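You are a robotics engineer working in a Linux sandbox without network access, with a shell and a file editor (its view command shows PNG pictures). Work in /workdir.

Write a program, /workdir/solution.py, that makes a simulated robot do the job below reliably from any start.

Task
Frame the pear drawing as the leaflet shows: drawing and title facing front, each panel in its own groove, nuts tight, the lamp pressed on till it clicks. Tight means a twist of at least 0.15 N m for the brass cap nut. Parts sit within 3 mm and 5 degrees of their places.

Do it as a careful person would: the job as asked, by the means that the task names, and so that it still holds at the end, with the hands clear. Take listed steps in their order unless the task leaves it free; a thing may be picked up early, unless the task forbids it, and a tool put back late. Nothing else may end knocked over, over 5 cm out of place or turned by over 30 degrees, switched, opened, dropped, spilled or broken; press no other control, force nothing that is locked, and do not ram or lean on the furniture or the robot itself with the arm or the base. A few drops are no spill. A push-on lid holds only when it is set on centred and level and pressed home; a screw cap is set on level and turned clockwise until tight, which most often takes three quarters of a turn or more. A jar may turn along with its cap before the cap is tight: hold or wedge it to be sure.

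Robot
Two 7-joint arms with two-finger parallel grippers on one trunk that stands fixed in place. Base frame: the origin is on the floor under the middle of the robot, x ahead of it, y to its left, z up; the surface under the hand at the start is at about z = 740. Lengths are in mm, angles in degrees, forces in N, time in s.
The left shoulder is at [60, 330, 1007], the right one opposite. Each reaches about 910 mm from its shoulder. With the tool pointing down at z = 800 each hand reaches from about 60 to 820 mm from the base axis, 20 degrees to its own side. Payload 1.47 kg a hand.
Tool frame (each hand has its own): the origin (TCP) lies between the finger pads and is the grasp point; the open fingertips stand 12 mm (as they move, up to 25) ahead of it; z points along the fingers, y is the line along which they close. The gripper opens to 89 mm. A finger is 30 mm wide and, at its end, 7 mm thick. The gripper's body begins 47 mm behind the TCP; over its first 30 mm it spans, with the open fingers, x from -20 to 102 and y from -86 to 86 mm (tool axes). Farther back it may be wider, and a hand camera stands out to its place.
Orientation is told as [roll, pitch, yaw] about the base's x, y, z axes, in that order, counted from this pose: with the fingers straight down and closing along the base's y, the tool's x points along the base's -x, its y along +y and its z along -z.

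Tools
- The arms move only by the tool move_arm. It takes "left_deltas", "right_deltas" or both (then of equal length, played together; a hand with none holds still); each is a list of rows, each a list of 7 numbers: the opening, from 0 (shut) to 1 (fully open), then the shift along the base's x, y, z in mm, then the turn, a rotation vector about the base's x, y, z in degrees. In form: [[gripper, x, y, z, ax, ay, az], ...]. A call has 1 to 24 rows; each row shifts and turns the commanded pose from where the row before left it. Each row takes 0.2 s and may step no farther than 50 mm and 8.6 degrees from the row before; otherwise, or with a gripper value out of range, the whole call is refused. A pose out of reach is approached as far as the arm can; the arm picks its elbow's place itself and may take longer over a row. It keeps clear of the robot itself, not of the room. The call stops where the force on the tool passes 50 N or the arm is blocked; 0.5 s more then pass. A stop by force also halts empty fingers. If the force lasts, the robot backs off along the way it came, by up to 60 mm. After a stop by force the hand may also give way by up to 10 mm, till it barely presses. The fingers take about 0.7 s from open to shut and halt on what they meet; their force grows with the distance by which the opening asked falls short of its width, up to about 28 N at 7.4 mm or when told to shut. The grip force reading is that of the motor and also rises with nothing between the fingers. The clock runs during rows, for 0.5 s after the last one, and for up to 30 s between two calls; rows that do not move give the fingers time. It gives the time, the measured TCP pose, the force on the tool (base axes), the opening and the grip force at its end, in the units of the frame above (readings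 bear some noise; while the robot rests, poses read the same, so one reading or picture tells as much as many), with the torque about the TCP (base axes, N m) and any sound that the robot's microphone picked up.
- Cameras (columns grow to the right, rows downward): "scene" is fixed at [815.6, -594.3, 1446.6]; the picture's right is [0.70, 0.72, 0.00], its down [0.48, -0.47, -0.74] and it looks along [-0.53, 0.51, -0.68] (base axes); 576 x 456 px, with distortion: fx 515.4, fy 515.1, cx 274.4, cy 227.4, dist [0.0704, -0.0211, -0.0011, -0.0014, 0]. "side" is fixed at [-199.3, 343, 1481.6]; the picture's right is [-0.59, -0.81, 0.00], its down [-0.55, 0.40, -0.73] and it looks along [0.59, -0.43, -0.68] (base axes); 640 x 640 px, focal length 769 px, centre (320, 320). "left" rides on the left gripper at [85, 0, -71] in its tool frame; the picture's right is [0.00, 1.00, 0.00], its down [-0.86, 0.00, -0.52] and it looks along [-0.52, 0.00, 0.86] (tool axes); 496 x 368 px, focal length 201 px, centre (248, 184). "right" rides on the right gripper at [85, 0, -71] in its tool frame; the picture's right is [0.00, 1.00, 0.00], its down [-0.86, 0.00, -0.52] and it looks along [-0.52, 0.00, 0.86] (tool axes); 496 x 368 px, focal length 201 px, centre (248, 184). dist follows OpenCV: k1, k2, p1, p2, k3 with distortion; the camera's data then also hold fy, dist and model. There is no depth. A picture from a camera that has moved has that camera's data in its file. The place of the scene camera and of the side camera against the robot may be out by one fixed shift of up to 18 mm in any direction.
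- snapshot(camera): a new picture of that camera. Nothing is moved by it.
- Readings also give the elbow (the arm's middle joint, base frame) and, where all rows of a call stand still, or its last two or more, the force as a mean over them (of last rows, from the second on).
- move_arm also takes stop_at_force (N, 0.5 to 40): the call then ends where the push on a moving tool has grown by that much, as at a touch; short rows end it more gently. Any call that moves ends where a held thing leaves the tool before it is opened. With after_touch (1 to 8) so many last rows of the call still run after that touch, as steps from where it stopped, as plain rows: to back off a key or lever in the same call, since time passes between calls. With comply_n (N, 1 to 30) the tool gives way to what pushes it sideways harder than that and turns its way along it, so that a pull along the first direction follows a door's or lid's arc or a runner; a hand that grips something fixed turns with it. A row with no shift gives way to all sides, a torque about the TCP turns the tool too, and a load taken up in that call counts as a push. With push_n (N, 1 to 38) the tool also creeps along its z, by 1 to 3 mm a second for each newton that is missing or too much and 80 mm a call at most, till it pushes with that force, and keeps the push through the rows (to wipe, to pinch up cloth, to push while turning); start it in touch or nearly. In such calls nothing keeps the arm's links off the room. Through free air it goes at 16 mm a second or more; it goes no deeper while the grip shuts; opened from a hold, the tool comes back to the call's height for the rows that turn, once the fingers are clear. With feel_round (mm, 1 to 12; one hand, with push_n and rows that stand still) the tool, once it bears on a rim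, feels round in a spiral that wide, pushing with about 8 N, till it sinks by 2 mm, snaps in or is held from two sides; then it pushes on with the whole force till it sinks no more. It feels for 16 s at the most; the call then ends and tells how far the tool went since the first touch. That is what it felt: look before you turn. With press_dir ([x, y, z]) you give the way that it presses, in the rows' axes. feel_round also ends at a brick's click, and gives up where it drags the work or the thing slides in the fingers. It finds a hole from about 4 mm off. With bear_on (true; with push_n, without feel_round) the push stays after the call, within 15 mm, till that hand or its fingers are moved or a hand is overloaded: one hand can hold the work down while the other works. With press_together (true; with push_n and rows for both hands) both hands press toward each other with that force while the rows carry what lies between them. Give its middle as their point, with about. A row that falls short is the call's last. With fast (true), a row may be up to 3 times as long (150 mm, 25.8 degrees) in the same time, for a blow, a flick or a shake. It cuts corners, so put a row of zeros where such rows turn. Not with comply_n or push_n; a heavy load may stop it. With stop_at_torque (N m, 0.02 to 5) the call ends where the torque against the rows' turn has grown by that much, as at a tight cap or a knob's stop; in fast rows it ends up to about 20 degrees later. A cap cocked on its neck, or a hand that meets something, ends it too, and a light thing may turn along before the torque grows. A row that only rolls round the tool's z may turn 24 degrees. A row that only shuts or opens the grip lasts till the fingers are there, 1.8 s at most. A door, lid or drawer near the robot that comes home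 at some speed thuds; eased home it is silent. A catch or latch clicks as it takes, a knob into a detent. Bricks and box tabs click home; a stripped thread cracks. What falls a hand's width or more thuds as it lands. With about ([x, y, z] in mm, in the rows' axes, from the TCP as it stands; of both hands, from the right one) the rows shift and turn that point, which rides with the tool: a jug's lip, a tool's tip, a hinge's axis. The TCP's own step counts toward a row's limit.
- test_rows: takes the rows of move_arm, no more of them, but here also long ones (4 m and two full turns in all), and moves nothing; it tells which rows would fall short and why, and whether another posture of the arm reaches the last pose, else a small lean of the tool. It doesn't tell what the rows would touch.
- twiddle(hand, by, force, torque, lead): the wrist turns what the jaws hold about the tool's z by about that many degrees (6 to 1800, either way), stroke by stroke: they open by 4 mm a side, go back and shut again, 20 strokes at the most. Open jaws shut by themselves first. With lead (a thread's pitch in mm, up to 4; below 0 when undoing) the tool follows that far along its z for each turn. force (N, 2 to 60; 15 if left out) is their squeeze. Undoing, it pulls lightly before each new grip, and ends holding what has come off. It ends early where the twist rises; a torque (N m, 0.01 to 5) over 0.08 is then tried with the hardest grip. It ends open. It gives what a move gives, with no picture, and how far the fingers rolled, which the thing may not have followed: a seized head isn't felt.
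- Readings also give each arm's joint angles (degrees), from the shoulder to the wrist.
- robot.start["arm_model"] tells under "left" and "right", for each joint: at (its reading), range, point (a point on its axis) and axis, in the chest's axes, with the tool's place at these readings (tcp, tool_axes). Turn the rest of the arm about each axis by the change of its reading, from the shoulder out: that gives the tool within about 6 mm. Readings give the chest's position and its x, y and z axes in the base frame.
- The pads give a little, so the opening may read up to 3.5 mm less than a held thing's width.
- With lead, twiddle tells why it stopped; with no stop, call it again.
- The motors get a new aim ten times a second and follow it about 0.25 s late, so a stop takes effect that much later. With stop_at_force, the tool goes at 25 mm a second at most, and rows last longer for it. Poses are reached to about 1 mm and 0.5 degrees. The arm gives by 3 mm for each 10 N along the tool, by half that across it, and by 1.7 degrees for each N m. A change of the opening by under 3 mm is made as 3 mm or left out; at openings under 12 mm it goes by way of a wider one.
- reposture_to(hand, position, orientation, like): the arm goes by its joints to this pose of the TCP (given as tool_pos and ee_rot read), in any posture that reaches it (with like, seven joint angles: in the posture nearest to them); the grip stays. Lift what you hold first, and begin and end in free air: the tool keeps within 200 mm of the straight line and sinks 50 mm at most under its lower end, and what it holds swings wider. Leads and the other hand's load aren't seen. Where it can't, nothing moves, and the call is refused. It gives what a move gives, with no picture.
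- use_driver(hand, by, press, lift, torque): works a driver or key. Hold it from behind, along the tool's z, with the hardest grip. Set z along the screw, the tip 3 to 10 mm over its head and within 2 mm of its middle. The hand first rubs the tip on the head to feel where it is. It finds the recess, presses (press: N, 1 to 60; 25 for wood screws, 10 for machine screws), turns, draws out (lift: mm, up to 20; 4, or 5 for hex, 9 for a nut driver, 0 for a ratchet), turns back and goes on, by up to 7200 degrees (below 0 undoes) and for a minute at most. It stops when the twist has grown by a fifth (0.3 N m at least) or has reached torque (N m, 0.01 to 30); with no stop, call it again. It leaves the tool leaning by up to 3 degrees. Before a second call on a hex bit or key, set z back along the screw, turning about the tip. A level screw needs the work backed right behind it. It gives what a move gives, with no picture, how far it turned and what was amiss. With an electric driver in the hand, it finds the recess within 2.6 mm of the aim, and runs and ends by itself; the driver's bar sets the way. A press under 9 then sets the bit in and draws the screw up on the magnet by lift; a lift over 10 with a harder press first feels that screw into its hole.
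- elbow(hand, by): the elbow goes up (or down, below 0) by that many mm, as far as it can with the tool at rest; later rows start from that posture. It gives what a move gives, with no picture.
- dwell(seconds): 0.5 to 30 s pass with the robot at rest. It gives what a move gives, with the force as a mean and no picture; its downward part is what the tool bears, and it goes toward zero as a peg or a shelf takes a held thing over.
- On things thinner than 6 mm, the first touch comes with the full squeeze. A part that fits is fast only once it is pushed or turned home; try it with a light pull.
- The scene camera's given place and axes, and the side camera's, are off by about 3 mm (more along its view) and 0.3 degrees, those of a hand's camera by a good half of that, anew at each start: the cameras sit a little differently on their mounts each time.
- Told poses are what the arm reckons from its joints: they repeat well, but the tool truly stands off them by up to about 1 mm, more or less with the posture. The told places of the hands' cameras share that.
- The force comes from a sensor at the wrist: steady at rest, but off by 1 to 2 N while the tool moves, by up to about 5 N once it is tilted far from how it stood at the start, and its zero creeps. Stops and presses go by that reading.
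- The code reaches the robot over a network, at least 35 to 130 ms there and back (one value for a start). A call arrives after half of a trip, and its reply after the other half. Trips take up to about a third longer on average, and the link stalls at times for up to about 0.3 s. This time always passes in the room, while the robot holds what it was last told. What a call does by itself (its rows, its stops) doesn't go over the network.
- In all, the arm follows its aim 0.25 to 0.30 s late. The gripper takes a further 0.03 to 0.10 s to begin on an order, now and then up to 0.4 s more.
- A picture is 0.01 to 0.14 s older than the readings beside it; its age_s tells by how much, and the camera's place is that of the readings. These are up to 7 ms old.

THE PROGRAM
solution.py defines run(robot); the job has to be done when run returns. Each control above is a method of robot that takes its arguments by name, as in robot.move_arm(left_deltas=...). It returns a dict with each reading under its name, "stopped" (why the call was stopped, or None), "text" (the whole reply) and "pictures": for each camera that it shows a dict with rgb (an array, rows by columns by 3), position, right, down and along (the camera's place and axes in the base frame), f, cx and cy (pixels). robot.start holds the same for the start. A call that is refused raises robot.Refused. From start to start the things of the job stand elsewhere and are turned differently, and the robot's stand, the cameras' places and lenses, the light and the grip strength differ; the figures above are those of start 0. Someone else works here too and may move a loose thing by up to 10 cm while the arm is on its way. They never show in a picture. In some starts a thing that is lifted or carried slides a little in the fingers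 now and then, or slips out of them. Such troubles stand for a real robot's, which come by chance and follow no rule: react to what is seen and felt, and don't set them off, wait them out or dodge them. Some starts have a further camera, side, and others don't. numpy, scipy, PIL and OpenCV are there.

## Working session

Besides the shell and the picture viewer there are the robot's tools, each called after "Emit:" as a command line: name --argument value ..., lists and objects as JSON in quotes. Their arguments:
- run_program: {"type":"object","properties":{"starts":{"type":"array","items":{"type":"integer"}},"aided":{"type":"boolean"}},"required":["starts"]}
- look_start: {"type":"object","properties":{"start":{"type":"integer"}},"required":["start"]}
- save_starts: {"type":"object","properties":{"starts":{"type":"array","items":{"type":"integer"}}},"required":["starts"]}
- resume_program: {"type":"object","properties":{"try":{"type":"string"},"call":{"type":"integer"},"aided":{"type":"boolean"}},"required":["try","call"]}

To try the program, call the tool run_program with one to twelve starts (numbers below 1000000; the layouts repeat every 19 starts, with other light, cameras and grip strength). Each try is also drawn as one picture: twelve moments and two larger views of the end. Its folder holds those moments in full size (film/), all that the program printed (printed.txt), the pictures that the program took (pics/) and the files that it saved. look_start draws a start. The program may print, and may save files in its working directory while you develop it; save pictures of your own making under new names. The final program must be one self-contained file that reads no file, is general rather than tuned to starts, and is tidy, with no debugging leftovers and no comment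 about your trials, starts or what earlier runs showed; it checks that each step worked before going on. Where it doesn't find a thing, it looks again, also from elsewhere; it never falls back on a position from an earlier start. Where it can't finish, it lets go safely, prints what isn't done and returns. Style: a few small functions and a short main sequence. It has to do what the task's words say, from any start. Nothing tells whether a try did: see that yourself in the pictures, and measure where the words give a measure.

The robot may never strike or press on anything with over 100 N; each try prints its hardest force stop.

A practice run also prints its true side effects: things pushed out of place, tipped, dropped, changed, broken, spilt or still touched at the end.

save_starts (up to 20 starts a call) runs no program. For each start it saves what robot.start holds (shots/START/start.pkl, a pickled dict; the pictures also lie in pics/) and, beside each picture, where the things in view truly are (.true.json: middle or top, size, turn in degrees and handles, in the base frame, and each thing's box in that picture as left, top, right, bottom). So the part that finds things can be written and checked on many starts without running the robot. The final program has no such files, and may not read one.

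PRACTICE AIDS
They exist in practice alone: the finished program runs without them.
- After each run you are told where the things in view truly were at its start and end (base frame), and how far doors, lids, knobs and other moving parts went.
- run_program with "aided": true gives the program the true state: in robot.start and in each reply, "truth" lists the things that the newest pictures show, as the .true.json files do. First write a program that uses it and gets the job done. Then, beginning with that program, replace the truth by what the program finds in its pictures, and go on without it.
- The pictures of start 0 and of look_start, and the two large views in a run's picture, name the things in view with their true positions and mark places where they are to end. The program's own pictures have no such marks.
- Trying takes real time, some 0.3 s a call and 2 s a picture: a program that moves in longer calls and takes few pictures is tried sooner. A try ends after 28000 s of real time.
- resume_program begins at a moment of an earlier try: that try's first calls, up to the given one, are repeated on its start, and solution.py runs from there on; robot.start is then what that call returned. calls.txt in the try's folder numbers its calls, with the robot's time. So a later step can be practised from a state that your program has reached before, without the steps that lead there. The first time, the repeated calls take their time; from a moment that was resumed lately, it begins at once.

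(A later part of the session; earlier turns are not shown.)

```bash
cd /workdir && cat src/d_arm.py src/f_scene.py src/g_plan.py
```

```text
# ---------------------------------------------------------------- arms

MAST = box((-160, 0), 150, (0, 2000))  # the robot's own, between the arms


def tool_pose(reply, side):
    turn = Rotation.from_euler("xyz", reply[side + "_ee_rot"], degrees=True).as_matrix()
    return pose(reply[side + "_tool_pos"], turn @ np.diag([-1.0, 1, -1]))


class Arm:
    """One arm's kinematics; works on whole batches of postures (n x 7)."""

    def __init__(self, start, side):
        model = start["arm_model"][side]
        chest = pose(start["chest position"], np.transpose(start["chest axes"]))
        self.at, self.range = np.array(model["at"]), np.array(model["range"])
        self.points, self.axes = apply(chest, model["point"]), unit(np.array(model["axis"]) @ chest[:3, :3].T)
        self.cross = np.cross(np.eye(3), self.axes[:, None])
        self.tool = chest @ pose(model["tcp"], Rotation.from_matrix(np.transpose(model["tool_axes"])).as_matrix())
        self.shoulder = self.points[1]
        self.column = pose(self.shoulder) @ box(110, 110, (-300, 70))
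        self.outward = np.sign(self.shoulder[1])
        mirror, ahead = np.diag([1, -self.outward, 1, 1]), -self.outward * self.axes[4]
        elbow, forearm, wrist = [aimed(self.points[5], z, self.axes[j]) @ mirror
                                 for z, j in ((ahead, 3), (ahead, 5), (self.tool[:3, 2], 5))]
        upper_arm = aimed(self.shoulder, self.points[3] - self.shoulder, self.axes[3])
        self.bones = np.array([upper_arm @ box(110, 140, (-45, 345)), elbow @ box((-42, 122), (-105, 50), (-388, -230)),
                               elbow @ box(80, 80, (-230, -120)), forearm @ box(70, (-100, -30), (-150, 35)),
                               wrist @ box(78, (-95, 48), 78), wrist @ box(span(-76, 76), 76, (-45, 100))])

    def links(self, q):
        """How each link has moved since the start."""
        a = np.radians(q - self.at)[..., None, None]
        links = np.tile(np.eye(4), (len(q), 7, 1, 1))
        links[..., :3, :3] += np.sin(a) * self.cross + (1 - np.cos(a)) * (self.cross @ self.cross)
        links[..., :3, 3] = self.points - (links[..., :3, :3] @ self.points[..., None])[..., 0]
        for j in range(1, 7):
            links[:, j] = links[:, j - 1] @ links[:, j]
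        return links

    def tools(self, q):
        return self.links(q)[:, 6] @ self.tool

    def boxes(self, q):
        """The arm's boxes, from the upper arm out."""
        return self.links(q)[:, [2, 3, 3, 4, 5, 5]] @ self.bones

    def slack(self, q):
        """How far the joints are from their ends, and the elbow from stretched."""
        return np.minimum(np.minimum(q - self.range[:, 0], self.range[:, 1] - q).min(-1), (q[..., 3] - 20) / 2)

    def solve(self, targets, q, rounds=4, swing=None):
        """The postures nearest to q that put the tool at the targets, and by how much they miss.

        With swing, the upper arm's roll is drawn toward that angle as well."""
        q = np.array(np.broadcast_to(q, (len(targets), 7)), float)
        for left in range(rounds, -1, -1):
            links = self.links(q)
            T = links[:, 6] @ self.tool
            shift, turn = gap(T, targets)
            error = np.c_[shift, 300 * np.radians(turn)]
            if not left:
                return q, norm(error)
            axes = (links[..., :3, :3] @ self.axes[..., None])[..., 0]
            points = (links[..., :3, :3] @ self.points[..., None])[..., 0] + links[..., :3, 3]
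            J = np.concatenate([np.cross(axes, T[:, None, :3, 3] - points), 300 * axes], 2)
            drift = np.zeros_like(q)
            if swing is not None and left > 3:
                drift[:, 2] = np.radians(np.clip(swing - q[:, 2], -25, 25))
            error = error * np.minimum(1, 150 / (norm(error)[:, None] + 1e-9)) - (drift[:, None] @ J)[:, 0]
            step = J @ np.linalg.solve(J.transpose(0, 2, 1) @ J + 100 * np.eye(6), error[..., None])
            q += np.degrees(step[..., 0] + drift)

    def postures(self, targets, swing=0):
        """Elbow-up postures for the targets, and by how much they miss."""
        q = np.tile([0, 0, 0, 110, 0, 70, 0.0], (len(targets), 1))
        ahead = self.tools(q[:1])[0, :2, 3] - self.shoulder[:2]
        wrist = (targets[:, :3, 3] - 200 * targets[:, :3, 2] - self.shoulder)[:, :2]
        q[:, 0] = np.degrees(np.angle((wrist @ (1, 1j)) / (ahead @ (1, 1j)))) * self.axes[0, 2]
        R = self.tools(q)[:, :3, :3].transpose(0, 2, 1) @ targets[:, :3, :3]
        roll = np.degrees(np.arctan2(R[:, 1, 0] - R[:, 0, 1], R[:, 0, 0] + R[:, 1, 1]))
        q[:, 6] = roll * np.sign(self.axes[6] @ self.tool[:3, 2])
        q, miss = self.solve(targets, q, 16, swing)
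        q[:, ::2] = (q[:, ::2] + 180) % 360 - 180
        return q, miss

    def track(self, paths, q):
        """The postures in which the controller follows each path (n x m poses) from q, and the worst miss."""
        postures, misses = [], []
        for targets in np.swapaxes(paths, 0, 1):
            q, miss = self.solve(targets, q)
            postures.append(q)
            misses.append(miss)
        return np.stack(postures, 1), np.max(misses, 0)


# ---------------------------------------------------------------- finding things

def find_board(views):
    """The board's rough pose: where a rectangle of the mat's size is greenest."""
    best = (0.35, None)
    grid = np.moveaxis(np.mgrid[-450:451:5, -700:701:5, 0:1], 0, -1)[:, :, 0]
    for yaw in range(-20, 21, 2):
        centre = pose((500, 0, 746), yaw * Z)
        points = apply(centre, grid)
        green = np.max([view.inside(view.project(points)) * view.sample(view.tints[..., GREEN], points) for view in views], 0)
        score = cv2.blur(green, (161, 61))
        k = np.unravel_index(score.argmax(), score.shape)
        if score[k] > best[0]:
            best = score[k], centre @ pose(grid[k] - MAT.middle * (1, 1, 0))
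    return best[1]


def calibrate(board, views):
    """The board's exact pose; how the cameras sit on the hands is found along with it."""
    whole = Shape([*PLINTH.blocks, *MAT.blocks, *HOLDERS.blocks[1:]], spacing=4)
    return fit([(whole, board, (10, 10, 0.05, 0.01, 0.01, 2), board)], views, NO_BOXES, (6, 4, 3, 2, 1.5), mounts=True)[0]


def find_leaflet(board, evidence):
    """The leaflet's pose on the table."""
    sheet = apply(LEAFLET.blocks[0], np.mgrid[0:1, -0.95:1:0.19, -0.95:1:0.19].reshape(3, -1).T)
    beside = apply(LEAFLET.blocks[0], [(0, y, z) for y in (-1.08, 1.08) for z in np.arange(-0.9, 0.3, 0.1)]
                   + [(0, y, -1.1) for y in np.arange(-0.9, 1, 0.1)])
    best, middle = None, board @ pose((280, 0, -6))
    for step in (40, 13, 4):
        poses = np.array([middle @ pose((step * x, step * y, 0), step / 4 * yaw * Z)
                          for x in range(-3, 4) for y in range(-7, 8) for yaw in range(-3, 4)])
        votes = [evidence(apply(poses, points), PAPER).mean(1) for points in (sheet, beside)]
        middle = poses[np.argmax(votes[0] - 0.5 * votes[1])]
    return fit_one(LEAFLET, middle, (5, 5, 0.1, 0.01, 0.01, 2), evidence.views)


def rack_order(views, slots, names):
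    """Which of the named panels stands in which slot: each but the pane has a colour of its own."""
    looks = []
    for k, T in enumerate(slots):
        border = apply(T, [(0, y, 139) for y in range(-90, 91, 10)])
        others = np.vstack([NO_BOXES] + [S @ PANEL.boxes for S in slots[:k] + slots[k + 1:]])
        facing = [view for view in views if abs(unit(view.eye - border[9]) @ T[:3, 0]) > 0.2]
        seen = np.vstack([np.zeros(6)] + [view.sample(view.tints, border[view.shows(border, others)]) for view in facing]).mean(0)
        looks.append(dict(zip(PANELS, (seen[BROWN], seen[PAPER], seen[BLUE], 0))))
    return max(itertools.permutations(names), key=lambda order: sum(look[name] for look, name in zip(looks, order)))


class Scene:
    """What is known of the things on the table."""

    def __init__(self):
        self.board, self.rack, self.known, self.clicked = None, {}, False, False
        self.plinth, self.holders = Thing("plinth", PLINTH), Thing("holders", HOLDERS)
        self.leaflet = Thing("leaflet", LEAFLET)
        self.parts = [Thing(name, shape) for name, shape in PARTS]

    def loose(self):
        return [part for part in self.parts if not part.seat and part.pose is not None]

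    def fixed(self):
        return [self.plinth, self.holders] + [part for part in self.parts if part.seat]

    def empty(self):
        """The seats that are still to be filled, in the leaflet's order."""
        return [seat for seat in SEATS if all(part.seat is not seat for part in self.parts)]

    def others(self, *but):
        """The boxes of all things but these."""
        return boxes_of(thing for thing in self.fixed() + self.loose() + [self.leaflet] if thing not in but)

    def boxes(self, *but):
        """All that an arm has to keep clear of; before a survey that is all the space low over the table."""
        unknown = NO_BOXES if self.known else [box((170, 1200), 2000, (700, 1020))]
        if self.board is None:
            return np.array(unknown)
        return np.vstack([unknown, self.board @ np.vstack([[TABLE], MAT.boxes, WALLS]), self.others(*but)])

    def floor(self, points):
        """The height of the mat or the table under each point."""
        return self.board[2, 3] - 6 * ~within(apply(inv(self.board), points) * (1, 1, 0) - Z, MAT.boxes)

    def find(self, views):
        """Finds the leaflet and the parts that aren't in their seats; those that don't show are left without a pose."""
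        self.plinth.pose = self.holders.pose = self.board = calibrate(self.board, views)
        for thing in self.loose() + [self.leaflet]:
            thing.pose = None
        self.find_panels(views)
        self.leaflet.pose = find_leaflet(self.board, Evidence(views, self.fixed() + self.loose()))
        evidence, floor = Evidence(views, self.fixed() + self.loose() + [self.leaflet]), self.board[2, 3] - 6
        wanted = [part for part in self.parts if part.pose is None and part.name not in PANELS]
        for part in [part for part in wanted if part.name in HOMES]:
            merit, T = best_fit(part.shape, [self.board @ HOMES[part.name]], evidence, floor, self.others(self.holders), (2, 1.5))
            if merit > 0.3:
                part.pose = self.board @ HOMES[part.name]
                evidence.explain(part)
        grid = apply(self.board, np.mgrid[-240:330:6, -560:560:6, 0:130:6].reshape(3, -1).T)
        for colour in (WALNUT, BRASS):
            points = grid[evidence(grid, colour) > 0.3]
            while shapes := {part.shape: part for part in wanted if part.pose is None and part.shape.colours[0] == colour}:
                options = [(*hunt(shape, evidence, points, floor, self.others()), part) for shape, part in shapes.items()]
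                merit, T, part = max(options, key=lambda option: option[0] + option[2].shape.size.max() / 600)
                if merit < 0.75:
                    break
                part.pose = self.settled(part.shape, T, views)
                evidence.explain(part)
        self.known = True

    def find_panels(self, views):
        """Finds the panels in the rack."""
        wanted = {part.name: part for part in self.parts if part.name in PANELS and not part.seat}
        slots = [self.board @ pose((x, 285, 4)) for x in RACK_SLOTS]
        if len(wanted) == len(slots):
            self.rack = dict(zip(rack_order(views, slots, PANELS), slots))
        jobs = [(part.shape, self.rack[name], (1, 2, 0.3, 0.1, 2, 0.5), self.rack[name]) for name, part in wanted.items()]
        for part, T in zip(wanted.values(), fit(jobs, views, self.others(), (4, 3, 2, 1.5)) if jobs else ()):
            part.pose = T

    def settled(self, shape, T, views):
        """The pose put right where the thing plainly stands on the mat or the table."""
        level = pose(T[:3, 3] * (1, 1, 0) + self.floor([T[:3, 3]]) * Z) @ aimed((0, 0, 0), Z, T[:3, 1])
        if shape in (NUT, LAMP) and T[2, 2] > 0.97 and abs(T[2, 3] - level[2, 3]) < 8:
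            return fit_one(shape, level, (3, 3, 1e-3, 1e-3, 1e-3, 3), views, self.others(), (3, 2, 1.5))
        return T


def survey(hands):
    """Looks at the whole board from all round and finds what lies there."""
    scene, views = hands[0].scene, []
    if scene.board is None:
        for hand in hands:
            hand.move([raised(hand.pose, max(0, 1080 - hand.pose[2, 3]))])
        for ahead, hand in itertools.product((500, 650), hands):
            if scene.board is None:
                side = hand.arm.outward * Y
                views.append(look([hand], (ahead, 0, 746) + 130 * side, [(420, 0, 1270) + 260 * side], [0]))
                scene.board = find_board(list(filter(None, views))) if len(views) > 1 else None
        if scene.board is None:
            raise Trouble("the parts board is not in sight")
    for x, y in ((-200, 330), (-200, -30), (-200, -470), (-30, -250), (130, -470), (130, -130), (130, 130), (0, 420)):
        x, y = (x, y) + scene.known * RANDOM.uniform(-50, 50, 2)
        eyes = apply(scene.board, [(x - back, y, 410 + up) for back in (0, 50, 100, 150) for up in (0, 40)])
        views.append(look(hands, apply(scene.board, (0.4 * x, 0.75 * y - 10, 0)), eyes, 40 * np.arange(len(eyes))))
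    scene.find(list(filter(None, views)))


# ---------------------------------------------------------------- choosing grasps

PLAY = 12  # how much wider than a part the fingers come to it
APPROACH = 60  # how far back along the fingers that way begins
HOVER = 25  # how far over a rim a part is first measured
PAD = np.array([(x, 0, z) for x in range(-14, 15, 2) for z in range(-35, 0, 2)])
REST, RACK = Seat("rest", (0, 0, 0), 0, "table"), Seat("rack", (0, 0, 0), 26, "table", gap=8)
WORK_ROOM = box(130, 330, (0, 300))  # round the plinth; nothing is put down there


@dataclass
class Plan:
    """How a part gets from where it lies to a seat or a rest."""
    cost: float
    hand: Hand
    part: Thing
    tool: np.ndarray  # in the part's frame
    width: float
    seat: Seat
    goal: np.ndarray
    postures: list  # to come to the part in, and to hover over the goal in


def fingertip_poses(half, across):
    """Poses of the fingertips' middle that straddle a box: from all round, at several places and depths."""
    poses = []
    for turn, y in itertools.product(range(0, 360, 5 if half @ across > 25 else 15), (across, -across)):
        T = pose(turn=turn * across) @ aimed((0, 0, 0), np.roll(across, 1), y)
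        extent = np.abs(T[:3, 0]) @ half
        for x in np.linspace(-1, 1, 9) * max(0.8 * extent, 12):
            near = np.clip(x, -0.9 * extent, 0.9 * extent)
            entry = 400 * first_hit(apply(T, (near, 0, -200)), apply(T, [(near, 0, 200)]), [np.diag([*half, 1])])[0] - 200
            poses += [T @ pose((x, 0, entry + depth)) for depth in (5, 8, 11, 13, 16, 20, 26, 34)]
    return np.array(poses)


@functools.cache
def grasps(shape):
    """For each way across a shape: its width, tool poses in the shape's frame, and how poorly each holds."""
    half = np.diag(shape.boxes[0])[:3]
    if shape is NUT:
        tips = np.array([pose(3 * Z, turn * Z) @ aimed((0, 0, 0), -Z, Y) for turn in range(0, 360, 30)])
        return [(2 * half[0], tips @ pose(-fingertip(2 * half[0]) * Z), np.zeros(len(tips)))]
    ways = []
    for across in np.eye(3)[:2][half[:2] < 33]:
        width, tips = 2 * half @ across, pose(shape.middle) @ fingertip_poses(half, across)
        pads = apply(tips, PAD)
        on = (np.abs(pads - shape.middle) < half).all(-1)
        area, contact = 4.0 * on.sum(1) + 1, (pads * on[..., None]).sum(1) / (on.sum(1)[:, None] + 1e-9)
        poorness = 200 / np.sqrt(area) + (norm(contact[:, :2]) / 10) ** 2 + (norm(contact - shape.middle) / 25) ** 2
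        tools = tips @ pose(-fingertip(width) * Z)
        ok = (area > 20) & (hand_room(tools, width, [], shape.boxes) > 3)
        ways.append((width, tools[ok], poorness[ok]))
    return ways


def hand_room(tools, width, rises, obstacles):
    """How free the hand is as it comes open to each tool pose, and shut at these heights over it."""
    room = np.full(len(tools), 10.0)
    stations = [(tools @ pose(-back * Z), width + PLAY) for back in (0, 20, 45)] + [(raised(tools, rise), width) for rise in rises]
    for poses, opening in stations:
        k = np.flatnonzero(room > 0)
        room[k] = np.minimum(room[k], separation(poses[k, None] @ hand_boxes(opening), obstacles, 10))
    return room


def end_cost(tools, width, rise, obstacles):
    """What it costs to hold a part with these tool poses at one end of its way: for the tool's lean and for lack of room."""
    lean = angle(tools[:, :3, 2], -Z)
    k = np.flatnonzero(lean < 95)
    room = np.zeros(len(tools))
    room[k] = hand_room(tools[k], width, np.linspace(0, rise, 2 + int(rise // 50)), obstacles)
    return np.where(room > 1.2, (lean / 30) ** 2 + 10 / np.maximum(room, 1), np.inf)


def arm_cost(hand, paths, obstacles):
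    """The postures in which to begin the paths, and what they cost for lack of room and for a strained wrist."""
    q, free = hand.postures(paths, NO_BOXES, obstacles)
    strain = np.abs(q[:, 2]) / 40 + 3 * (q[:, 6] / 150) ** 4 + 2 * (q[:, 4] / 120) ** 2 + 8 * np.exp(-(q[:, 5] / 15) ** 2)
    return q, np.where(free > 6, ((ROOM - free) / 6) ** 2 + strain, np.inf)


def shortlist(tools, cost):
    """Of the tool poses that aren't much dearer than the cheapest, the best two of those that are turned alike."""
    order, kinds = np.argsort(cost), {}
    for k in order[cost[order] < cost.min(initial=1e9) + 25]:
        kinds.setdefault((tools[k, :3, :3].round(2) + 0).tobytes(), []).append(k)
    return np.array([k for kind in kinds.values() for k in kind[:2]], int)


def lift_for(part):
    return 165 if part.name in PANELS else 45


def best_plan(hands, part, start, places, ways=None):
    """The cheapest plan from the start (None: it is held already) to one of the places, each a seat and a pose."""
    obstacles, plans = hands[0].obstacles(part), [None]
    for width, tools, poorness in ways or grasps(part.shape):
        at_start = poorness + (0 if start is None else end_cost(start @ tools, width, lift_for(part), obstacles))
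        tools, at_start = tools[np.isfinite(at_start)], at_start[np.isfinite(at_start)]
        for seat, goal in places:
            down, rise = raised(goal, seat.gap), seat.depth + HOVER - seat.gap
            cost = at_start + end_cost(down @ tools, width, rise, obstacles)
            k = shortlist(tools, cost)
            ends = [(raised(down @ tools[k], rise), down @ tools[k], down @ tools[k] @ pose(-APPROACH * Z))]
            if start is not None:
                ends.insert(0, (start @ tools[k] @ pose(-APPROACH * Z), start @ tools[k], raised(start @ tools[k], lift_for(part))))
            for hand in hands if len(k) else ():
                postures, costs = zip(*[arm_cost(hand, np.stack(end, 1), obstacles) for end in ends])
                total = cost[k] + sum(costs) + norm(postures[0] - postures[-1]) / 100
                j = total.argmin()
                plans.append(Plan(total[j], hand, part, tools[k[j]], width, seat, goal, [q[j] for q in postures]))
    return cheapest(plans)


def cheapest(plans):
    return min((plan for plan in plans if plan and np.isfinite(plan.cost)), key=lambda plan: plan.cost, default=None)


def places_for(scene, name):
    """The empty seats for a part of this name, with each pose in which it fits there."""
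    return [(seat, goal) for seat in scene.empty() if seat.name == name for goal in seat.poses(scene.board)]


def rests(scene, part):
    """Some free places where the part could be put down."""
    shape, lies = part.shape, [pose(turn=90 * X), pose(turn=-90 * X)] if part.shape is POST else [pose()]
    spots = RANDOM.uniform((-190, -540, 0), (330, 540, 0), (3000, 3))
    poses = np.array([scene.board @ pose(spot, RANDOM.integers(24) * 15 * Z) @ lies[k % len(lies)] @ pose(-shape.middle)
                      for k, spot in enumerate(spots)])
    corners = apply(poses, shape.corners)
    floors = scene.floor(corners.reshape(-1, 3)).reshape(len(poses), -1)
    poses[:, 2, 3] += floors[:, 0] - corners[..., 2].min(1)
    room = separation(poses[:, None] @ shape.boxes, np.vstack([scene.others(part), [scene.board @ WORK_ROOM]]), 45)
    ok = (room > 22) & (np.ptp(floors, axis=1) == 0) & (apply(inv(scene.board), corners)[..., 0].min(1) > -205)
    handiness = room - 0.1 * norm(apply(poses, [shape.middle])[:, 0, :2] - (440, 0)) + RANDOM.normal(0, 8, len(poses))
    return poses[ok][np.argsort(-handiness[ok])[:36 if shape is POST else 20]]


def rest_plan(hands, part, holder=None):
    """A plan to put the part down where it can best be taken on to its seat; the holder may have it in hand already."""
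    scene, plans = hands[0].scene, []
    ways = holder and [(holder.span, inv(holder.hold)[None], np.zeros(1))]
    places = [(RACK, scene.rack[part.name])] if part.name in PANELS else [(REST, rest) for rest in rests(scene, part)]
    for seat, rest in places:
        plan = best_plan([holder] if holder else hands, part, None if holder else part.pose, [(seat, rest)], ways)
        if plan:
            onward = best_plan(hands, part, rest, places_for(scene, part.name))
            plan.cost += onward.cost if onward else 200
            plans.append(plan)
    return cheapest(plans)


def in_the_way(scene, part, at, rise):
    """The loose things that the part meets as it rises from a pose."""
    boxes = np.array([raised(at, height) for height in np.linspace(0, rise, 6)])[:, None] @ part.shape.boxes
    gaps = [(thing, separation(boxes, thing.boxes)) for thing in scene.loose() if thing is not part]
    return [thing for thing, gap in gaps if gap.min() < (min(gap[0], 0) - 4 if at is part.pose else 3)]


def next_plan(hands, name):
    """A plan to seat a part of this name, or first to move something out of the way or to a handier place."""
    scene = hands[0].scene
    parts = [part for part in scene.loose() if part.name == name]
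    if not parts:
        raise Trouble(f"the {name} is not in sight")
    plans, hindrances = [], []
    for part, seat in itertools.product(parts, [seat for seat in scene.empty() if seat.name == name]):
        on_top = in_the_way(scene, part, part.pose, lift_for(part))
        on_seat = in_the_way(scene, part, seat.poses(scene.board)[0], seat.depth + HOVER)
        hindrances += on_top + on_seat
        if not on_top + on_seat:
            plans.append(best_plan(hands, part, part.pose, [(seat, goal) for goal in seat.poses(scene.board)]))
    plans = list(filter(None, plans))
    if plans:
        return min(plans, key=lambda plan: 1.1 * plan.cost + min(
            [60] + [twin.cost for twin in plans if twin.part is not plan.part and twin.seat is not plan.seat]))
    neighbours = [thing for thing in scene.loose() if separation(thing.boxes[None], boxes_of(parts))[0] < 30]
    for thing in dict.fromkeys(hindrances + parts + neighbours):
        if not in_the_way(scene, thing, thing.pose, lift_for(thing)) and (plan := rest_plan(hands, thing)):
            return plan
    raise Trouble(f"no hand can take the {name}")
```

```bash
cd /workdir; cat dev.py; cat cl.sh; cat tmp/s.py; ls runs; ls tmp
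```

```text
import sys,glob,pickle,time
sys.path.insert(0,'/workdir')
for _f in sorted(glob.glob('/workdir/src/*.py')): exec(compile(open(_f).read(),_f,'exec'))
from tools import load,montage,truth,lastrun
np.set_printoptions(precision=2,suppress=True,linewidth=200)
def tool(p,yaw=0,pitch=0,roll=0): return pose(p,Rotation.from_euler('xyz',[roll,pitch,yaw],degrees=True).as_matrix()@np.diag([-1.,1,-1]))
class FakeHand:
    def __init__(s,side='right'): s.mount=pose();s.side=side;s.backdrop=None
def survey_views(s):
    f=sorted(glob.glob(f'/workdir/runs/*_start{s}/survey.pk'))[-1]
    hs={k:FakeHand(k) for k in('left','right')}
    return [View(p,hs[k],rb) for p,k,rb in load(f)]
COLS=[(255,255,0),(255,0,255),(0,255,255),(0,0,255),(255,100,0),(255,255,255),(0,255,0),(0,128,255)]
def overlay(v,items,s=2,blockers=NO_BOXES,crop=None):
    im=cv2.resize(np.clip(v.image[...,::-1],0,255).astype(np.uint8),None,fx=s,fy=s,interpolation=cv2.INTER_CUBIC)
    for k,t in enumerate(items):
        sh,T=(t.shape,t.pose) if isinstance(t,Thing) else t
        if T is None: continue
        for x,y in (v.edges(sh,T,blockers)[1]+.5)*s-.5: cv2.circle(im,(int(x+.5),int(y+.5)),0 if s<3 else 1,COLS[k%8],-1)
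    return im if crop is None else im[int(crop[1]*s):int(crop[3]*s),int(crop[0]*s):int(crop[2]*s)]
def vortho(v,o,u,w,ur,wr,s=1,grid=100):
    a=np.arange(ur[0],ur[1],1/s);b=np.arange(wr[0],wr[1],1/s)
    P=np.array(o)+a[None,:,None]*np.array(u)+b[:,None,None]*np.array(w)
    q=v.project(P).astype(np.float32)
    im=np.clip(cv2.remap(v.image[...,::-1].copy(),q[...,0],q[...,1],cv2.INTER_CUBIC),0,255).astype(np.uint8)
    for t in np.arange(np.ceil(ur[0]/grid)*grid,ur[1],grid):
        x=int((t-ur[0])*s); cv2.putText(im,str(int(t)),(x-8,12),0,.35,(255,255,0))
        for k in np.arange(np.ceil(wr[0]/grid)*grid,wr[1],grid): cv2.circle(im,(x,int((k-wr[0])*s)),1,(255,255,0),-1)
    for t in np.arange(np.ceil(wr[0]/grid)*grid,wr[1],grid): cv2.putText(im,str(int(t)),(2,int((t-wr[0])*s)+4),0,.35,(255,255,0))
    return im
def pr(T): return None if T is None else np.r_[T[:3,3],gap(pose(),T)[1]].round(1).tolist()
def plinth_at(s): return np.array([t['centre'][:2] for t in truth(s%19) if 'plinth' in t['name']][0]+[746])
def start_of(s): return load(f'/workdir/shots/{s%19}/start.pkl')
def calib(s):
    vs=survey_views(s);return vs,calibrate(find_board(vs[:2]),vs)
ALL=[0,1,2,3,4,5,6,7,8,9,10,11,12,14,15,16,17,18]
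def pfit(build,p,views,sigma=None,blockers=NO_BOXES,reaches=(4,3,2,1.5,1.5)):
    """build(p)->lines (n,2,3) in base frame, and boxes that hide"""
    p=np.array(p,float);p0=p.copy();sigma=np.ones(len(p))*5 if sigma is None else np.array(sigma,float)
    for reach in reaches:
        L,Bx=build(p);L=np.array(L);n=np.maximum(1,norm(L[:,1]-L[:,0])//2).astype(int)
        k=np.repeat(np.arange(len(L)),n);sh=np.concatenate([(np.arange(m)+1)/(m+1) for m in n])[:,None]
        pts=lambda q:(lambda M:M[k,0]*(1-sh)+M[k,1]*sh)(np.array(build(q)[0]))
        P=pts(p);J=np.stack([(pts(p+.01*e)-P)/.01 for e in np.eye(len(p))],-1);al=unit(L[k,1]-L[k,0]);F=[]
        for v in views:
            ok=v.shows(P,np.vstack([blockers,grown(np.array(Bx).reshape(-1,4,4),-.15)]))
            px=v.project(P[ok]);nm=unit(v.project(P[ok]+al[ok])-px)[:,::-1]*(1,-1)
            F.append((np.einsum('ni,nij->nj',v.pull(P[ok],nm),J[ok]),*v.steps(px,nm,reach,POST)))
        p+=robust_step(*map(np.concatenate,zip(*F)),reach,sigma,p-p0)
    return p
def boxes_lines(bs): return [e for b in bs for e in box_edges(b)]
def scene_of(s,fresh=False):
    import os
    f=f'/workdir/tmp/scene{s}.pk';sc=Scene()
    if fresh or not os.path.exists(f):
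        vs=survey_views(s);sc.board=find_board(vs[:2]);sc.find(vs)
        pickle.dump((sc.board,sc.leaflet.pose,[p.pose for p in sc.parts]),open(f,'wb'))
    B,sc.leaflet.pose,P=load(f);sc.board=sc.plinth.pose=sc.holders.pose=B;sc.known=True
    for p,T in zip(sc.parts,P): p.pose=T
    return sc
TN={'short rail':'short','long rail':'long','lamp':'picture lamp','nut':'nut','post':'post'}
def terr(t,s):
    if t.pose is None: return None
    c=apply(t.pose,(t.shape.corners.min(0)+t.shape.corners.max(0))/2)
    C=apply(t.pose,t.shape.corners);c2=(C.min(0)+C.max(0))/2
    tr=[x for x in truth(s%19) if TN.get(t.name,t.name) in x['name']]
    return round(float(min([min(norm(c-x['centre']),norm(c2-x['centre'])) for x in tr])),1)
def mload(f):
    m=load(f);st=m['state'];sc=Scene();sc.board=sc.plinth.pose=sc.holders.pose=st['board'];sc.leaflet.pose=st['leaflet'];sc.known=True;sc.rack=st.get('rack')
    for p,(T,k) in zip(sc.parts,st['parts']): p.pose,p.seat=T,None if k is None else SEATS[k]
    hs={k:FakeHand(k) for k in('left','right')}
    for k in hs: hs[k].mount=st['mounts'][k];hs[k].scene=sc
    m['views']=[View(p,hs[k],rb) for p,k,rb in m['views']];m['scene']=sc;m['part']=sc.parts[m['part']];m['hands']=hs
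    return m
def mshow(run,ns,s=2,plain=False,cols=2,size=None):
    ims=[]
    for n in ns:
        m=mload(glob.glob(f'/workdir/runs/{run}*/m{n}.pk')[0]);p=m['part']
        for v in m['views']:
            c=v.project(apply(m['T'],p.shape.middle));crop=None
            if size: c=np.clip(c,size/2,v.size-size/2);crop=np.r_[c-size/2,c+size/2]
            if plain: ims.append(overlay(v,[],s,crop=crop))
            ims.append(overlay(v,[(p.shape,m['T'])]+([] if size else [m['scene'].plinth]),s,m['scene'].others(p,m['scene'].plinth),crop=crop))
    montage(ims,'/workdir/tmp/m1.png',cols)
cl () 
{ 
    awk -v a=$2 -v b=$3 '{n=substr($2,2)+0} n>=a && n<=b' runs/$1/calls.log | sed 's/, / /g; s/q \[[^]]*\]//; s/stopped in row/STOP/; s/(.*hand): the force on the tool//; s/move_arm //' | cut -c1-${4:-125}
}
exec(open('/workdir/dev.py').read())
run=sys.argv[1];ims=[]
size=int(sys.argv[2]);ks=[int(k) for k in sys.argv[3]]
for n in sys.argv[4:]:
    m=mload(glob.glob(f'/workdir/runs/{run}/m{n}.pk')[0]);p=m['part']
    for k in ks:
        if k>=len(m['views']): continue
        v=m['views'][k];c=v.project(apply(m['T'],p.shape.middle));c=np.clip(c,size/2,v.size-size/2);crop=np.r_[c-size/2,c+size/2]
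        for it in ([],[(p.shape,m['T'])]+[t for t in m['scene'].fixed() if t.name in('post','plinth','long rail','lamp arm')]):
            im=cv2.resize(overlay(v,it,450/size,grown(m['scene'].others(p),-.3),crop=crop),(450,450));cv2.putText(im,n,(3,18),0,.6,(0,0,255),2);ims.append(im)
montage(ims,'/workdir/tmp/m1.png',4)
002_start0
003_start0
004_start0
005_start0
005_start1
006_start7
007_start16
008_start16
009_start16
010_start16
011_start16
012_start16
013_start16
014_start16
015_start16
016_start16
017_start16
018_start16
019_start15
020_start0
020_start18
021_start1
021_start2
021_start3
021_start4
021_start5
021_start6
021_start7
021_start8
021_start9
022_start10
022_start11
022_start12
022_start13
022_start14
022_start15
022_start16
022_start17
023_start6
024_start6
025_start20
025_start22
025_start25
a1.py
a2.py
collect.py
d1.py
det0.pk
det1.pk
det10.pk
det11.pk
det12.pk
det14.pk
det15.pk
det16.pk
det17.pk
det18.pk
det2.pk
det3.pk
det4.pk
det5.pk
det6.pk
det7.pk
det8.pk
det9.pk
e1.py
e2.py
f1.py
g1.py
g2.py
gt0.pk
gt1.pk
gt10.pk
gt11.pk
gt12.pk
gt14.pk
gt15.pk
gt16.pk
gt17.pk
gt18.pk
gt2.pk
gt3.pk
gt4.pk
gt5.pk
gt6.pk
gt7.pk
gt8.pk
gt9.pk
h1.py
logged.py
m0.npy
m1.png
m2.png
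o1
o2
p1.py
p2.py
p3.py
p4.py
p5.py
prof
s.py
scene0.pk
scene1.pk
scene10.pk
scene11.pk
scene12.pk
scene14.pk
scene15.pk
scene16.pk
scene17.pk
scene18.pk
scene2.pk
scene3.pk
scene4.pk
scene5.pk
scene6.pk
scene7.pk
scene8.pk
scene9.pk
src_ctx3
src_old
t1.py
t2.py
t3.py
t4.py
t5.py
t6.py
t7.py
t8.py
v1.py
v2.py
v3.py
v4.py
vis0.py
```

```bash
cd /workdir && for r in 016 017 018; do echo == $r; ls runs/${r}_start16 | tr '\n' ' '; echo; cut -c1-210 runs/${r}_start16/log.txt | tail -32; done
```

```text
== 016
a0.pkl a1.pkl a2.pkl a3.pkl a4.pkl calls.txt film.png log.txt moves.pk printed.txt solution.py 
r rail aim [234.0, -264.0, 772.0] at [234.6, -263.5, 772.5] [-0.1, 0.1, -73.0] F [-2.3, 0.8, 5.4] M [-0.14, -0.01, -0.24] w 40.0 28.1  {}
r rail try (0, 0) aim [405.0, -45.0, 976.0] at [405.0, -44.9, 976.1] [0.0, -0.1, -90.1] F [-1.6, -0.6, 1.8] M [0.02, -0.06, 0.0] w 40.0 27.8  {}
r  press aim [405.0, -44.9, 971.1] at [405.5, -44.5, 971.1] [0.3, 0.1, -89.9] F [-1.9, -0.1, 0.9] M [0.05, -0.03, 0.02] w 40.0 27.4 TOUCH row 6  {}
r  press aim [405.5, -44.5, 970.3] at [406.0, -44.3, 970.3] [0.3, 0.1, -89.7] F [-1.6, 0.0, -0.6] M [0.01, 0.03, 0.02] w 40.0 28.3 TOUCH row 6  {}
r open aim [405.5, -44.5, 970.3] at [405.2, -44.8, 971.0] [-0.1, 0.1, -90.2] F [-1.4, 0.2, 2.6] M [-0.02, -0.1, 0.02] w 60.4 0.2  {}
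r  aim [397.9, -232.5, 859.2] at [397.9, -232.5, 859.2] [2.3, 5.6, -87.9] F [-1.5, 1.1, -0.9] M [-0.13, -0.17, -0.02] w 40.4 0.0 stopped in row 12 (right hand): the force on the tool passed its limit at 56 N (t
r  aim [404.9, -230.2, 854.1] at [404.9, -230.2, 854.1] [4.2, 8.3, -87.5] F [-0.1, 0.4, -0.3] M [-0.05, -0.01, -0.01] w 40.4 0.1 stopped in row 4 (right hand): the force on the tool passed its limit at 67 N (th
r nut aim [404.9, -230.2, 854.1] at [406.2, -231.3, 855.3] [4.3, 7.4, -87.8] F [-0.1, 0.3, 3.3] M [0.18, 0.02, 0.02] w 0.0 20.4  {}
r touch aim [405.0, -151.0, 973.0] at [405.4, -150.2, 973.6] [-0.1, 0.1, -90.2] F [0.3, 0.2, 0.4] M [-0.04, 0.04, 0.0] w 0.0 20.1  {}
r turn aim [405.0, -151.0, 973.0] at [404.8, -150.4, 966.8] [0.1, 0.1, -135.3] F [0.1, 0.2, 0.4] M [-0.03, 0.01, 0.01] w 0.0 19.6  {}
r turn aim [405.0, -151.0, 973.0] at [405.3, -149.8, 961.5] [0.0, 0.1, 179.7] F [0.3, 0.0, 0.3] M [-0.01, 0.04, 0.01] w 0.0 19.9  {}
r turn aim [405.0, -151.0, 973.0] at [405.5, -150.0, 960.1] [-0.1, 0.1, 134.6] F [-0.2, 1.1, 3.1] M [-0.01, -0.01, 0.0] w 0.0 20.0  {}
r turn aim [405.0, -151.0, 973.0] at [406.3, -149.4, 959.8] [-0.2, -0.2, 89.5] F [0.3, 0.4, 5.0] M [-0.01, 0.03, 0.01] w 0.0 22.2  {}
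r turn aim [405.0, -151.0, 973.0] at [406.1, -149.9, 959.3] [0.0, 0.1, 44.7] F [0.4, 0.3, 4.8] M [-0.08, 0.09, 0.05] w 0.0 22.2  {}
== 017
a0.pkl a1.pkl a2.pkl a3.pkl a4.pkl a5.pkl calls.txt film.png log.txt moves.pk printed.txt solution.py 
r turn aim [405.0, -150.8, 983.1] at [404.9, -150.1, 982.9] [0.0, 0.1, -135.1] F [-0.5, -0.5, 3.7] M [-0.03, -0.03, 0.03] w 23.6 27.3  {}
r turn aim [405.0, -150.8, 983.1] at [405.0, -151.0, 982.7] [-0.3, 0.3, -179.8] F [-0.4, -0.3, 4.3] M [-0.02, 0.0, 0.03] w 23.6 27.7  {}
r turn aim [405.0, -150.8, 983.1] at [405.2, -150.7, 982.6] [-0.2, 0.0, 135.0] F [-1.0, -0.6, 4.7] M [-0.06, 0.06, 0.03] w 23.6 27.6  {}
r turn aim [405.0, -150.8, 983.1] at [405.0, -150.4, 982.5] [-0.2, 0.0, 90.0] F [-0.9, -0.2, 4.4] M [0.03, 0.08, 0.04] w 23.6 28.2  {}
r turn aim [405.0, -150.8, 983.1] at [404.9, -150.4, 982.3] [-0.3, -0.2, 45.1] F [-0.3, -0.6, 4.2] M [0.01, 0.04, 0.04] w 23.6 27.8  {}
r tw aim [405.0, -150.8, 983.1] at [404.8, -150.9, 980.4] [0.1, -0.1, -135.7] F [0.1, -0.2, 0.1] M [0.02, 0.01, 0.02] w 35.6 0.0  {'fingers rolled': 720.0, 'strokes': 6}
clock: 244.3
left_tool_pos: [299.8, 399.9, 1120.2]
left_ee_rot: [0.0, -0.1, 0.0]
left_contact_force: [0.1, -0.3, 0.7]
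left_mean force: [-0.07, -0.08, 0.68]
left_moment: [0.04, 0.01, 0.02]
left_grip_width: 88.8
left_finger_force: 0.1
left_joint angles: [52.4, -59.8, -31.5, 124.7, -28.5, 108.5, -154.6]
left_elbow: [-59.0, 530.0, 1193.0]
right_tool_pos: [404.8, -150.9, 980.4]
right_ee_rot: [0.1, -0.1
r tw aim [405.0, -150.8, 983.1] at [404.4, -150.9, 978.5] [0.2, 0.0, 44.6] F [0.3, -0.1, 0.3] M [0.0, 0.06, 0.01] w 35.6 0.1  {'fingers rolled': 720.0, 'strokes': 5}
clock: 284.7
left_tool_pos: [299.8, 399.9, 1120.2]
left_ee_rot: [0.0, -0.1, 0.0]
left_contact_force: [0.0, 0.0, 0.6]
left_mean force: [0.04, 0.04, 0.57]
left_moment: [0.0, 0.01, 0.01]
left_grip_width: 88.8
left_finger_force: 0.0
left_joint angles: [52.4, -59.8, -31.5, 124.7, -28.5, 108.5, -154.6]
left_elbow: [-59.0, 529.1, 1193.0]
right_tool_pos: [404.4, -150.9, 978.5]
right_ee_rot: [0.2, 0.0, 44.
r  aim [404.2, -152.4, 981.3] at [404.2, -152.4, 981.3] [-0.4, 0.1, -34.1] F [0.3, 0.1, 0.4] M [-0.04, 0.05, 0.02] w 39.6 0.0  {'right hand out of reach, approached as far as the arm can': 'row 11 (row 11: join
== 018
a1.pkl a3.pkl a4.pkl a5.pkl b0.pkl b1.pkl b2.pkl b3.pkl b4.pkl c0.pkl c1.pkl c2.pkl c3.pkl c4.pkl calls.txt d0.pkl d1.pkl d2.pkl d3.pkl d4.pkl film.png log.txt moves.pk printed.txt solution.py 
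r rail aim [234.0, -264.0, 774.0] at [234.0, -264.2, 774.0] [0.0, -0.1, -72.9] F [0.0, 0.3, 0.0] M [-0.15, 0.01, -0.02] w 40.0 28.0  {}
r rail try (0, 0) aim [405.0, -45.0, 978.0] at [403.9, -45.0, 978.6] [0.0, 0.3, -90.1] F [0.0, -0.3, -1.1] M [0.04, -0.01, 0.02] w 40.0 27.6  {}
r  press aim [405.0, -45.0, 958.0] at [405.4, -44.7, 960.7] [0.0, 0.0, -90.0] F [-1.0, -1.2, 6.5] M [-0.24, 0.07, 0.01] w 40.0 27.7  {}
r open aim [405.0, -45.0, 958.0] at [404.6, -45.1, 954.4] [0.0, -0.1, -90.0] F [0.0, -0.1, 0.2] M [0.02, 0.0, 0.01] w 60.4 0.0  {}
r nut aim [389.0, -245.0, 774.0] at [389.5, -244.3, 774.5] [-0.1, 0.0, 89.9] F [0.1, -0.1, 0.1] M [0.01, 0.02, 0.01] w 23.6 27.7  {}
r touch aim [405.0, -151.0, 982.6] at [404.7, -151.0, 982.6] [0.1, -0.1, -90.2] F [-0.4, -0.4, 0.7] M [0.01, -0.02, 0.01] w 23.6 27.8 TOUCH row 8  {}
r tw aim [403.6, -150.7, 979.7] at [403.6, -150.7, 979.7] [0.8, 0.6, 59.5] F [0.1, 0.1, 0.0] M [-0.03, 0.01, 0.03] w 36.0 0.0  {'fingers rolled': 1110.0, 'strokes': 7}
238.7 ['clock: 238.7', 'fingers rolled: 1110.0', 'strokes: 7']
r arm aim [475.0, -400.0, 812.0] at [474.8, -399.7, 812.0] [0.0, -0.1, -180.0] F [0.0, 0.3, 0.1] M [-0.01, 0.01, 0.01] w 12.0 27.8  {}
r arm try (0, 0) aim [404.9, -44.9, 1037.6] at [405.3, -44.8, 1037.6] [0.1, -0.1, -180.0] F [-0.2, -0.4, 0.4] M [0.03, -0.02, 0.01] w 12.0 28.0 TOUCH row 6  {}
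r arm try (1.5, 0) aim [406.5, -44.9, 1037.6] at [406.9, -44.7, 1037.6] [0.1, -0.1, -180.0] F [-0.3, 0.0, 0.6] M [-0.03, 0.01, 0.01] w 12.0 27.2 TOUCH row 6  {}
r arm try (-1.5, 0) aim [403.5, -45.0, 1028.0] at [403.3, -45.2, 1029.5] [0.0, -0.1, -179.9] F [-0.7, 0.7, 2.8] M [0.01, 0.08, 0.04] w 12.0 28.0  {}
r  press aim [403.3, -45.2, 1029.1] at [403.4, -44.9, 1029.1] [0.1, -0.3, -180.0] F [-0.8, 0.1, 0.6] M [-0.04, 0.1, 0.01] w 12.0 28.1 TOUCH row 4  {}
r  press aim [403.4, -44.9, 1028.4] at [403.4, -44.9, 1028.4] [-0.1, -0.2, 180.0] F [-0.4, 0.0, -0.5] M [-0.05, 0.07, 0.01] w 12.0 27.9 TOUCH row 7  {}
r open aim [403.4, -44.9, 1028.4] at [403.1, -45.3, 1028.9] [-0.1, -0.2, 180.0] F [0.2, 0.3, 0.2] M [-0.04, 0.04, 0.0] w 26.0 0.1  {}
r lamp aim [322.0, -363.0, 774.0] at [322.5, -362.7, 773.5] [0.0, 0.1, -89.1] F [0.2, 0.2, 0.3] M [-0.02, 0.03, 0.02] w 22.0 28.1  {}
r touch aim [366.6, -44.7, 1044.3] at [366.6, -44.6, 1044.3] [0.1, 0.0, -90.1] F [-0.9, -0.2, 2.6] M [-0.01, 0.05, 0.01] w 22.0 27.8 TOUCH row 10 {}
r  press aim [366.6, -44.6, 1041.5] at [366.2, -44.7, 1041.5] [0.1, 0.0, -90.1] F [-1.1, 0.2, 4.7] M [-0.01, 0.13, 0.0] w 22.0 28.3 TOUCH row 7  {}
r  press aim [366.2, -44.7, 1041.0] at [366.4, -43.8, 1041.0] [0.4, 0.5, -89.9] F [-1.7, -0.1, 6.2] M [-0.01, 0.13, 0.01] w 22.0 27.3 TOUCH row 9  {}
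r open aim [366.2, -44.7, 1041.0] at [366.3, -46.8, 1038.2] [-0.3, -0.4, -90.4] F [0.1, 0.0, 0.4] M [-0.02, 0.02, 0.0] w 42.4 0.1  {}
r push aim [366.2, -44.8, 1037.3] at [366.4, -43.9, 1037.3] [0.3, 0.3, -90.4] F [-1.0, -0.1, 2.7] M [-0.07, 0.03, 0.01] w 0.0 22.2 TOUCH row 19 {'heard': 'snap'}
r  press aim [366.2, -44.8, 1017.3] at [366.1, -43.4, 1034.8] [1.0, 0.1, -89.6] F [-6.4, -2.5, 28.3] M [-0.17, 0.17, -0.11] w 0.0 22.1  {}
r  press aim [368.7, -41.9, 1037.4] at [368.7, -41.9, 1037.4] [1.8, 0.5, -89.9] F [-1.3, -1.0, 6.4] M [-0.09, 0.09, -0.03] w 0.0 22.1 stopped in row 8 (right hand): the force on the tool passed its limit at 52 
r title aim [251.2, 245.0, 783.9] at [251.5, 244.3, 783.9] [-0.3, -24.9, 0.3] F [0.0, 0.0, 0.3] M [-0.02, 0.06, 0.01] w 60.0 27.3  {}
r  aim [251.8, 244.9, 840.5] at [251.8, 244.9, 840.5] [0.5, -25.0, -0.4] F [0.3, 0.2, 0.1] M [-0.04, 0.05, 0.01] w 0.0 18.1 stopped in row 7 (right hand): the held thing left the tool; the commanded pose is now
r title try (0, 0) aim [360.2, -45.0, 796.3] at [360.6, -44.9, 796.3] [0.2, -24.9, -0.1] F [-0.1, 0.0, 0.4] M [-0.01, 0.03, 0.01] w 0.0 22.0 TOUCH row 5  {}
r  press aim [360.6, -44.9, 796.1] at [360.5, -44.9, 796.1] [0.2, -24.9, -0.1] F [-0.3, 0.0, 0.8] M [-0.03, 0.03, 0.0] w 0.0 21.7 TOUCH row 3  {}
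r open aim [360.6, -44.9, 796.1] at [360.2, -45.0, 795.9] [0.2, -24.9, -0.1] F [0.0, 0.0, 0.7] M [-0.01, 0.07, 0.03] w 80.4 0.1  {}
```

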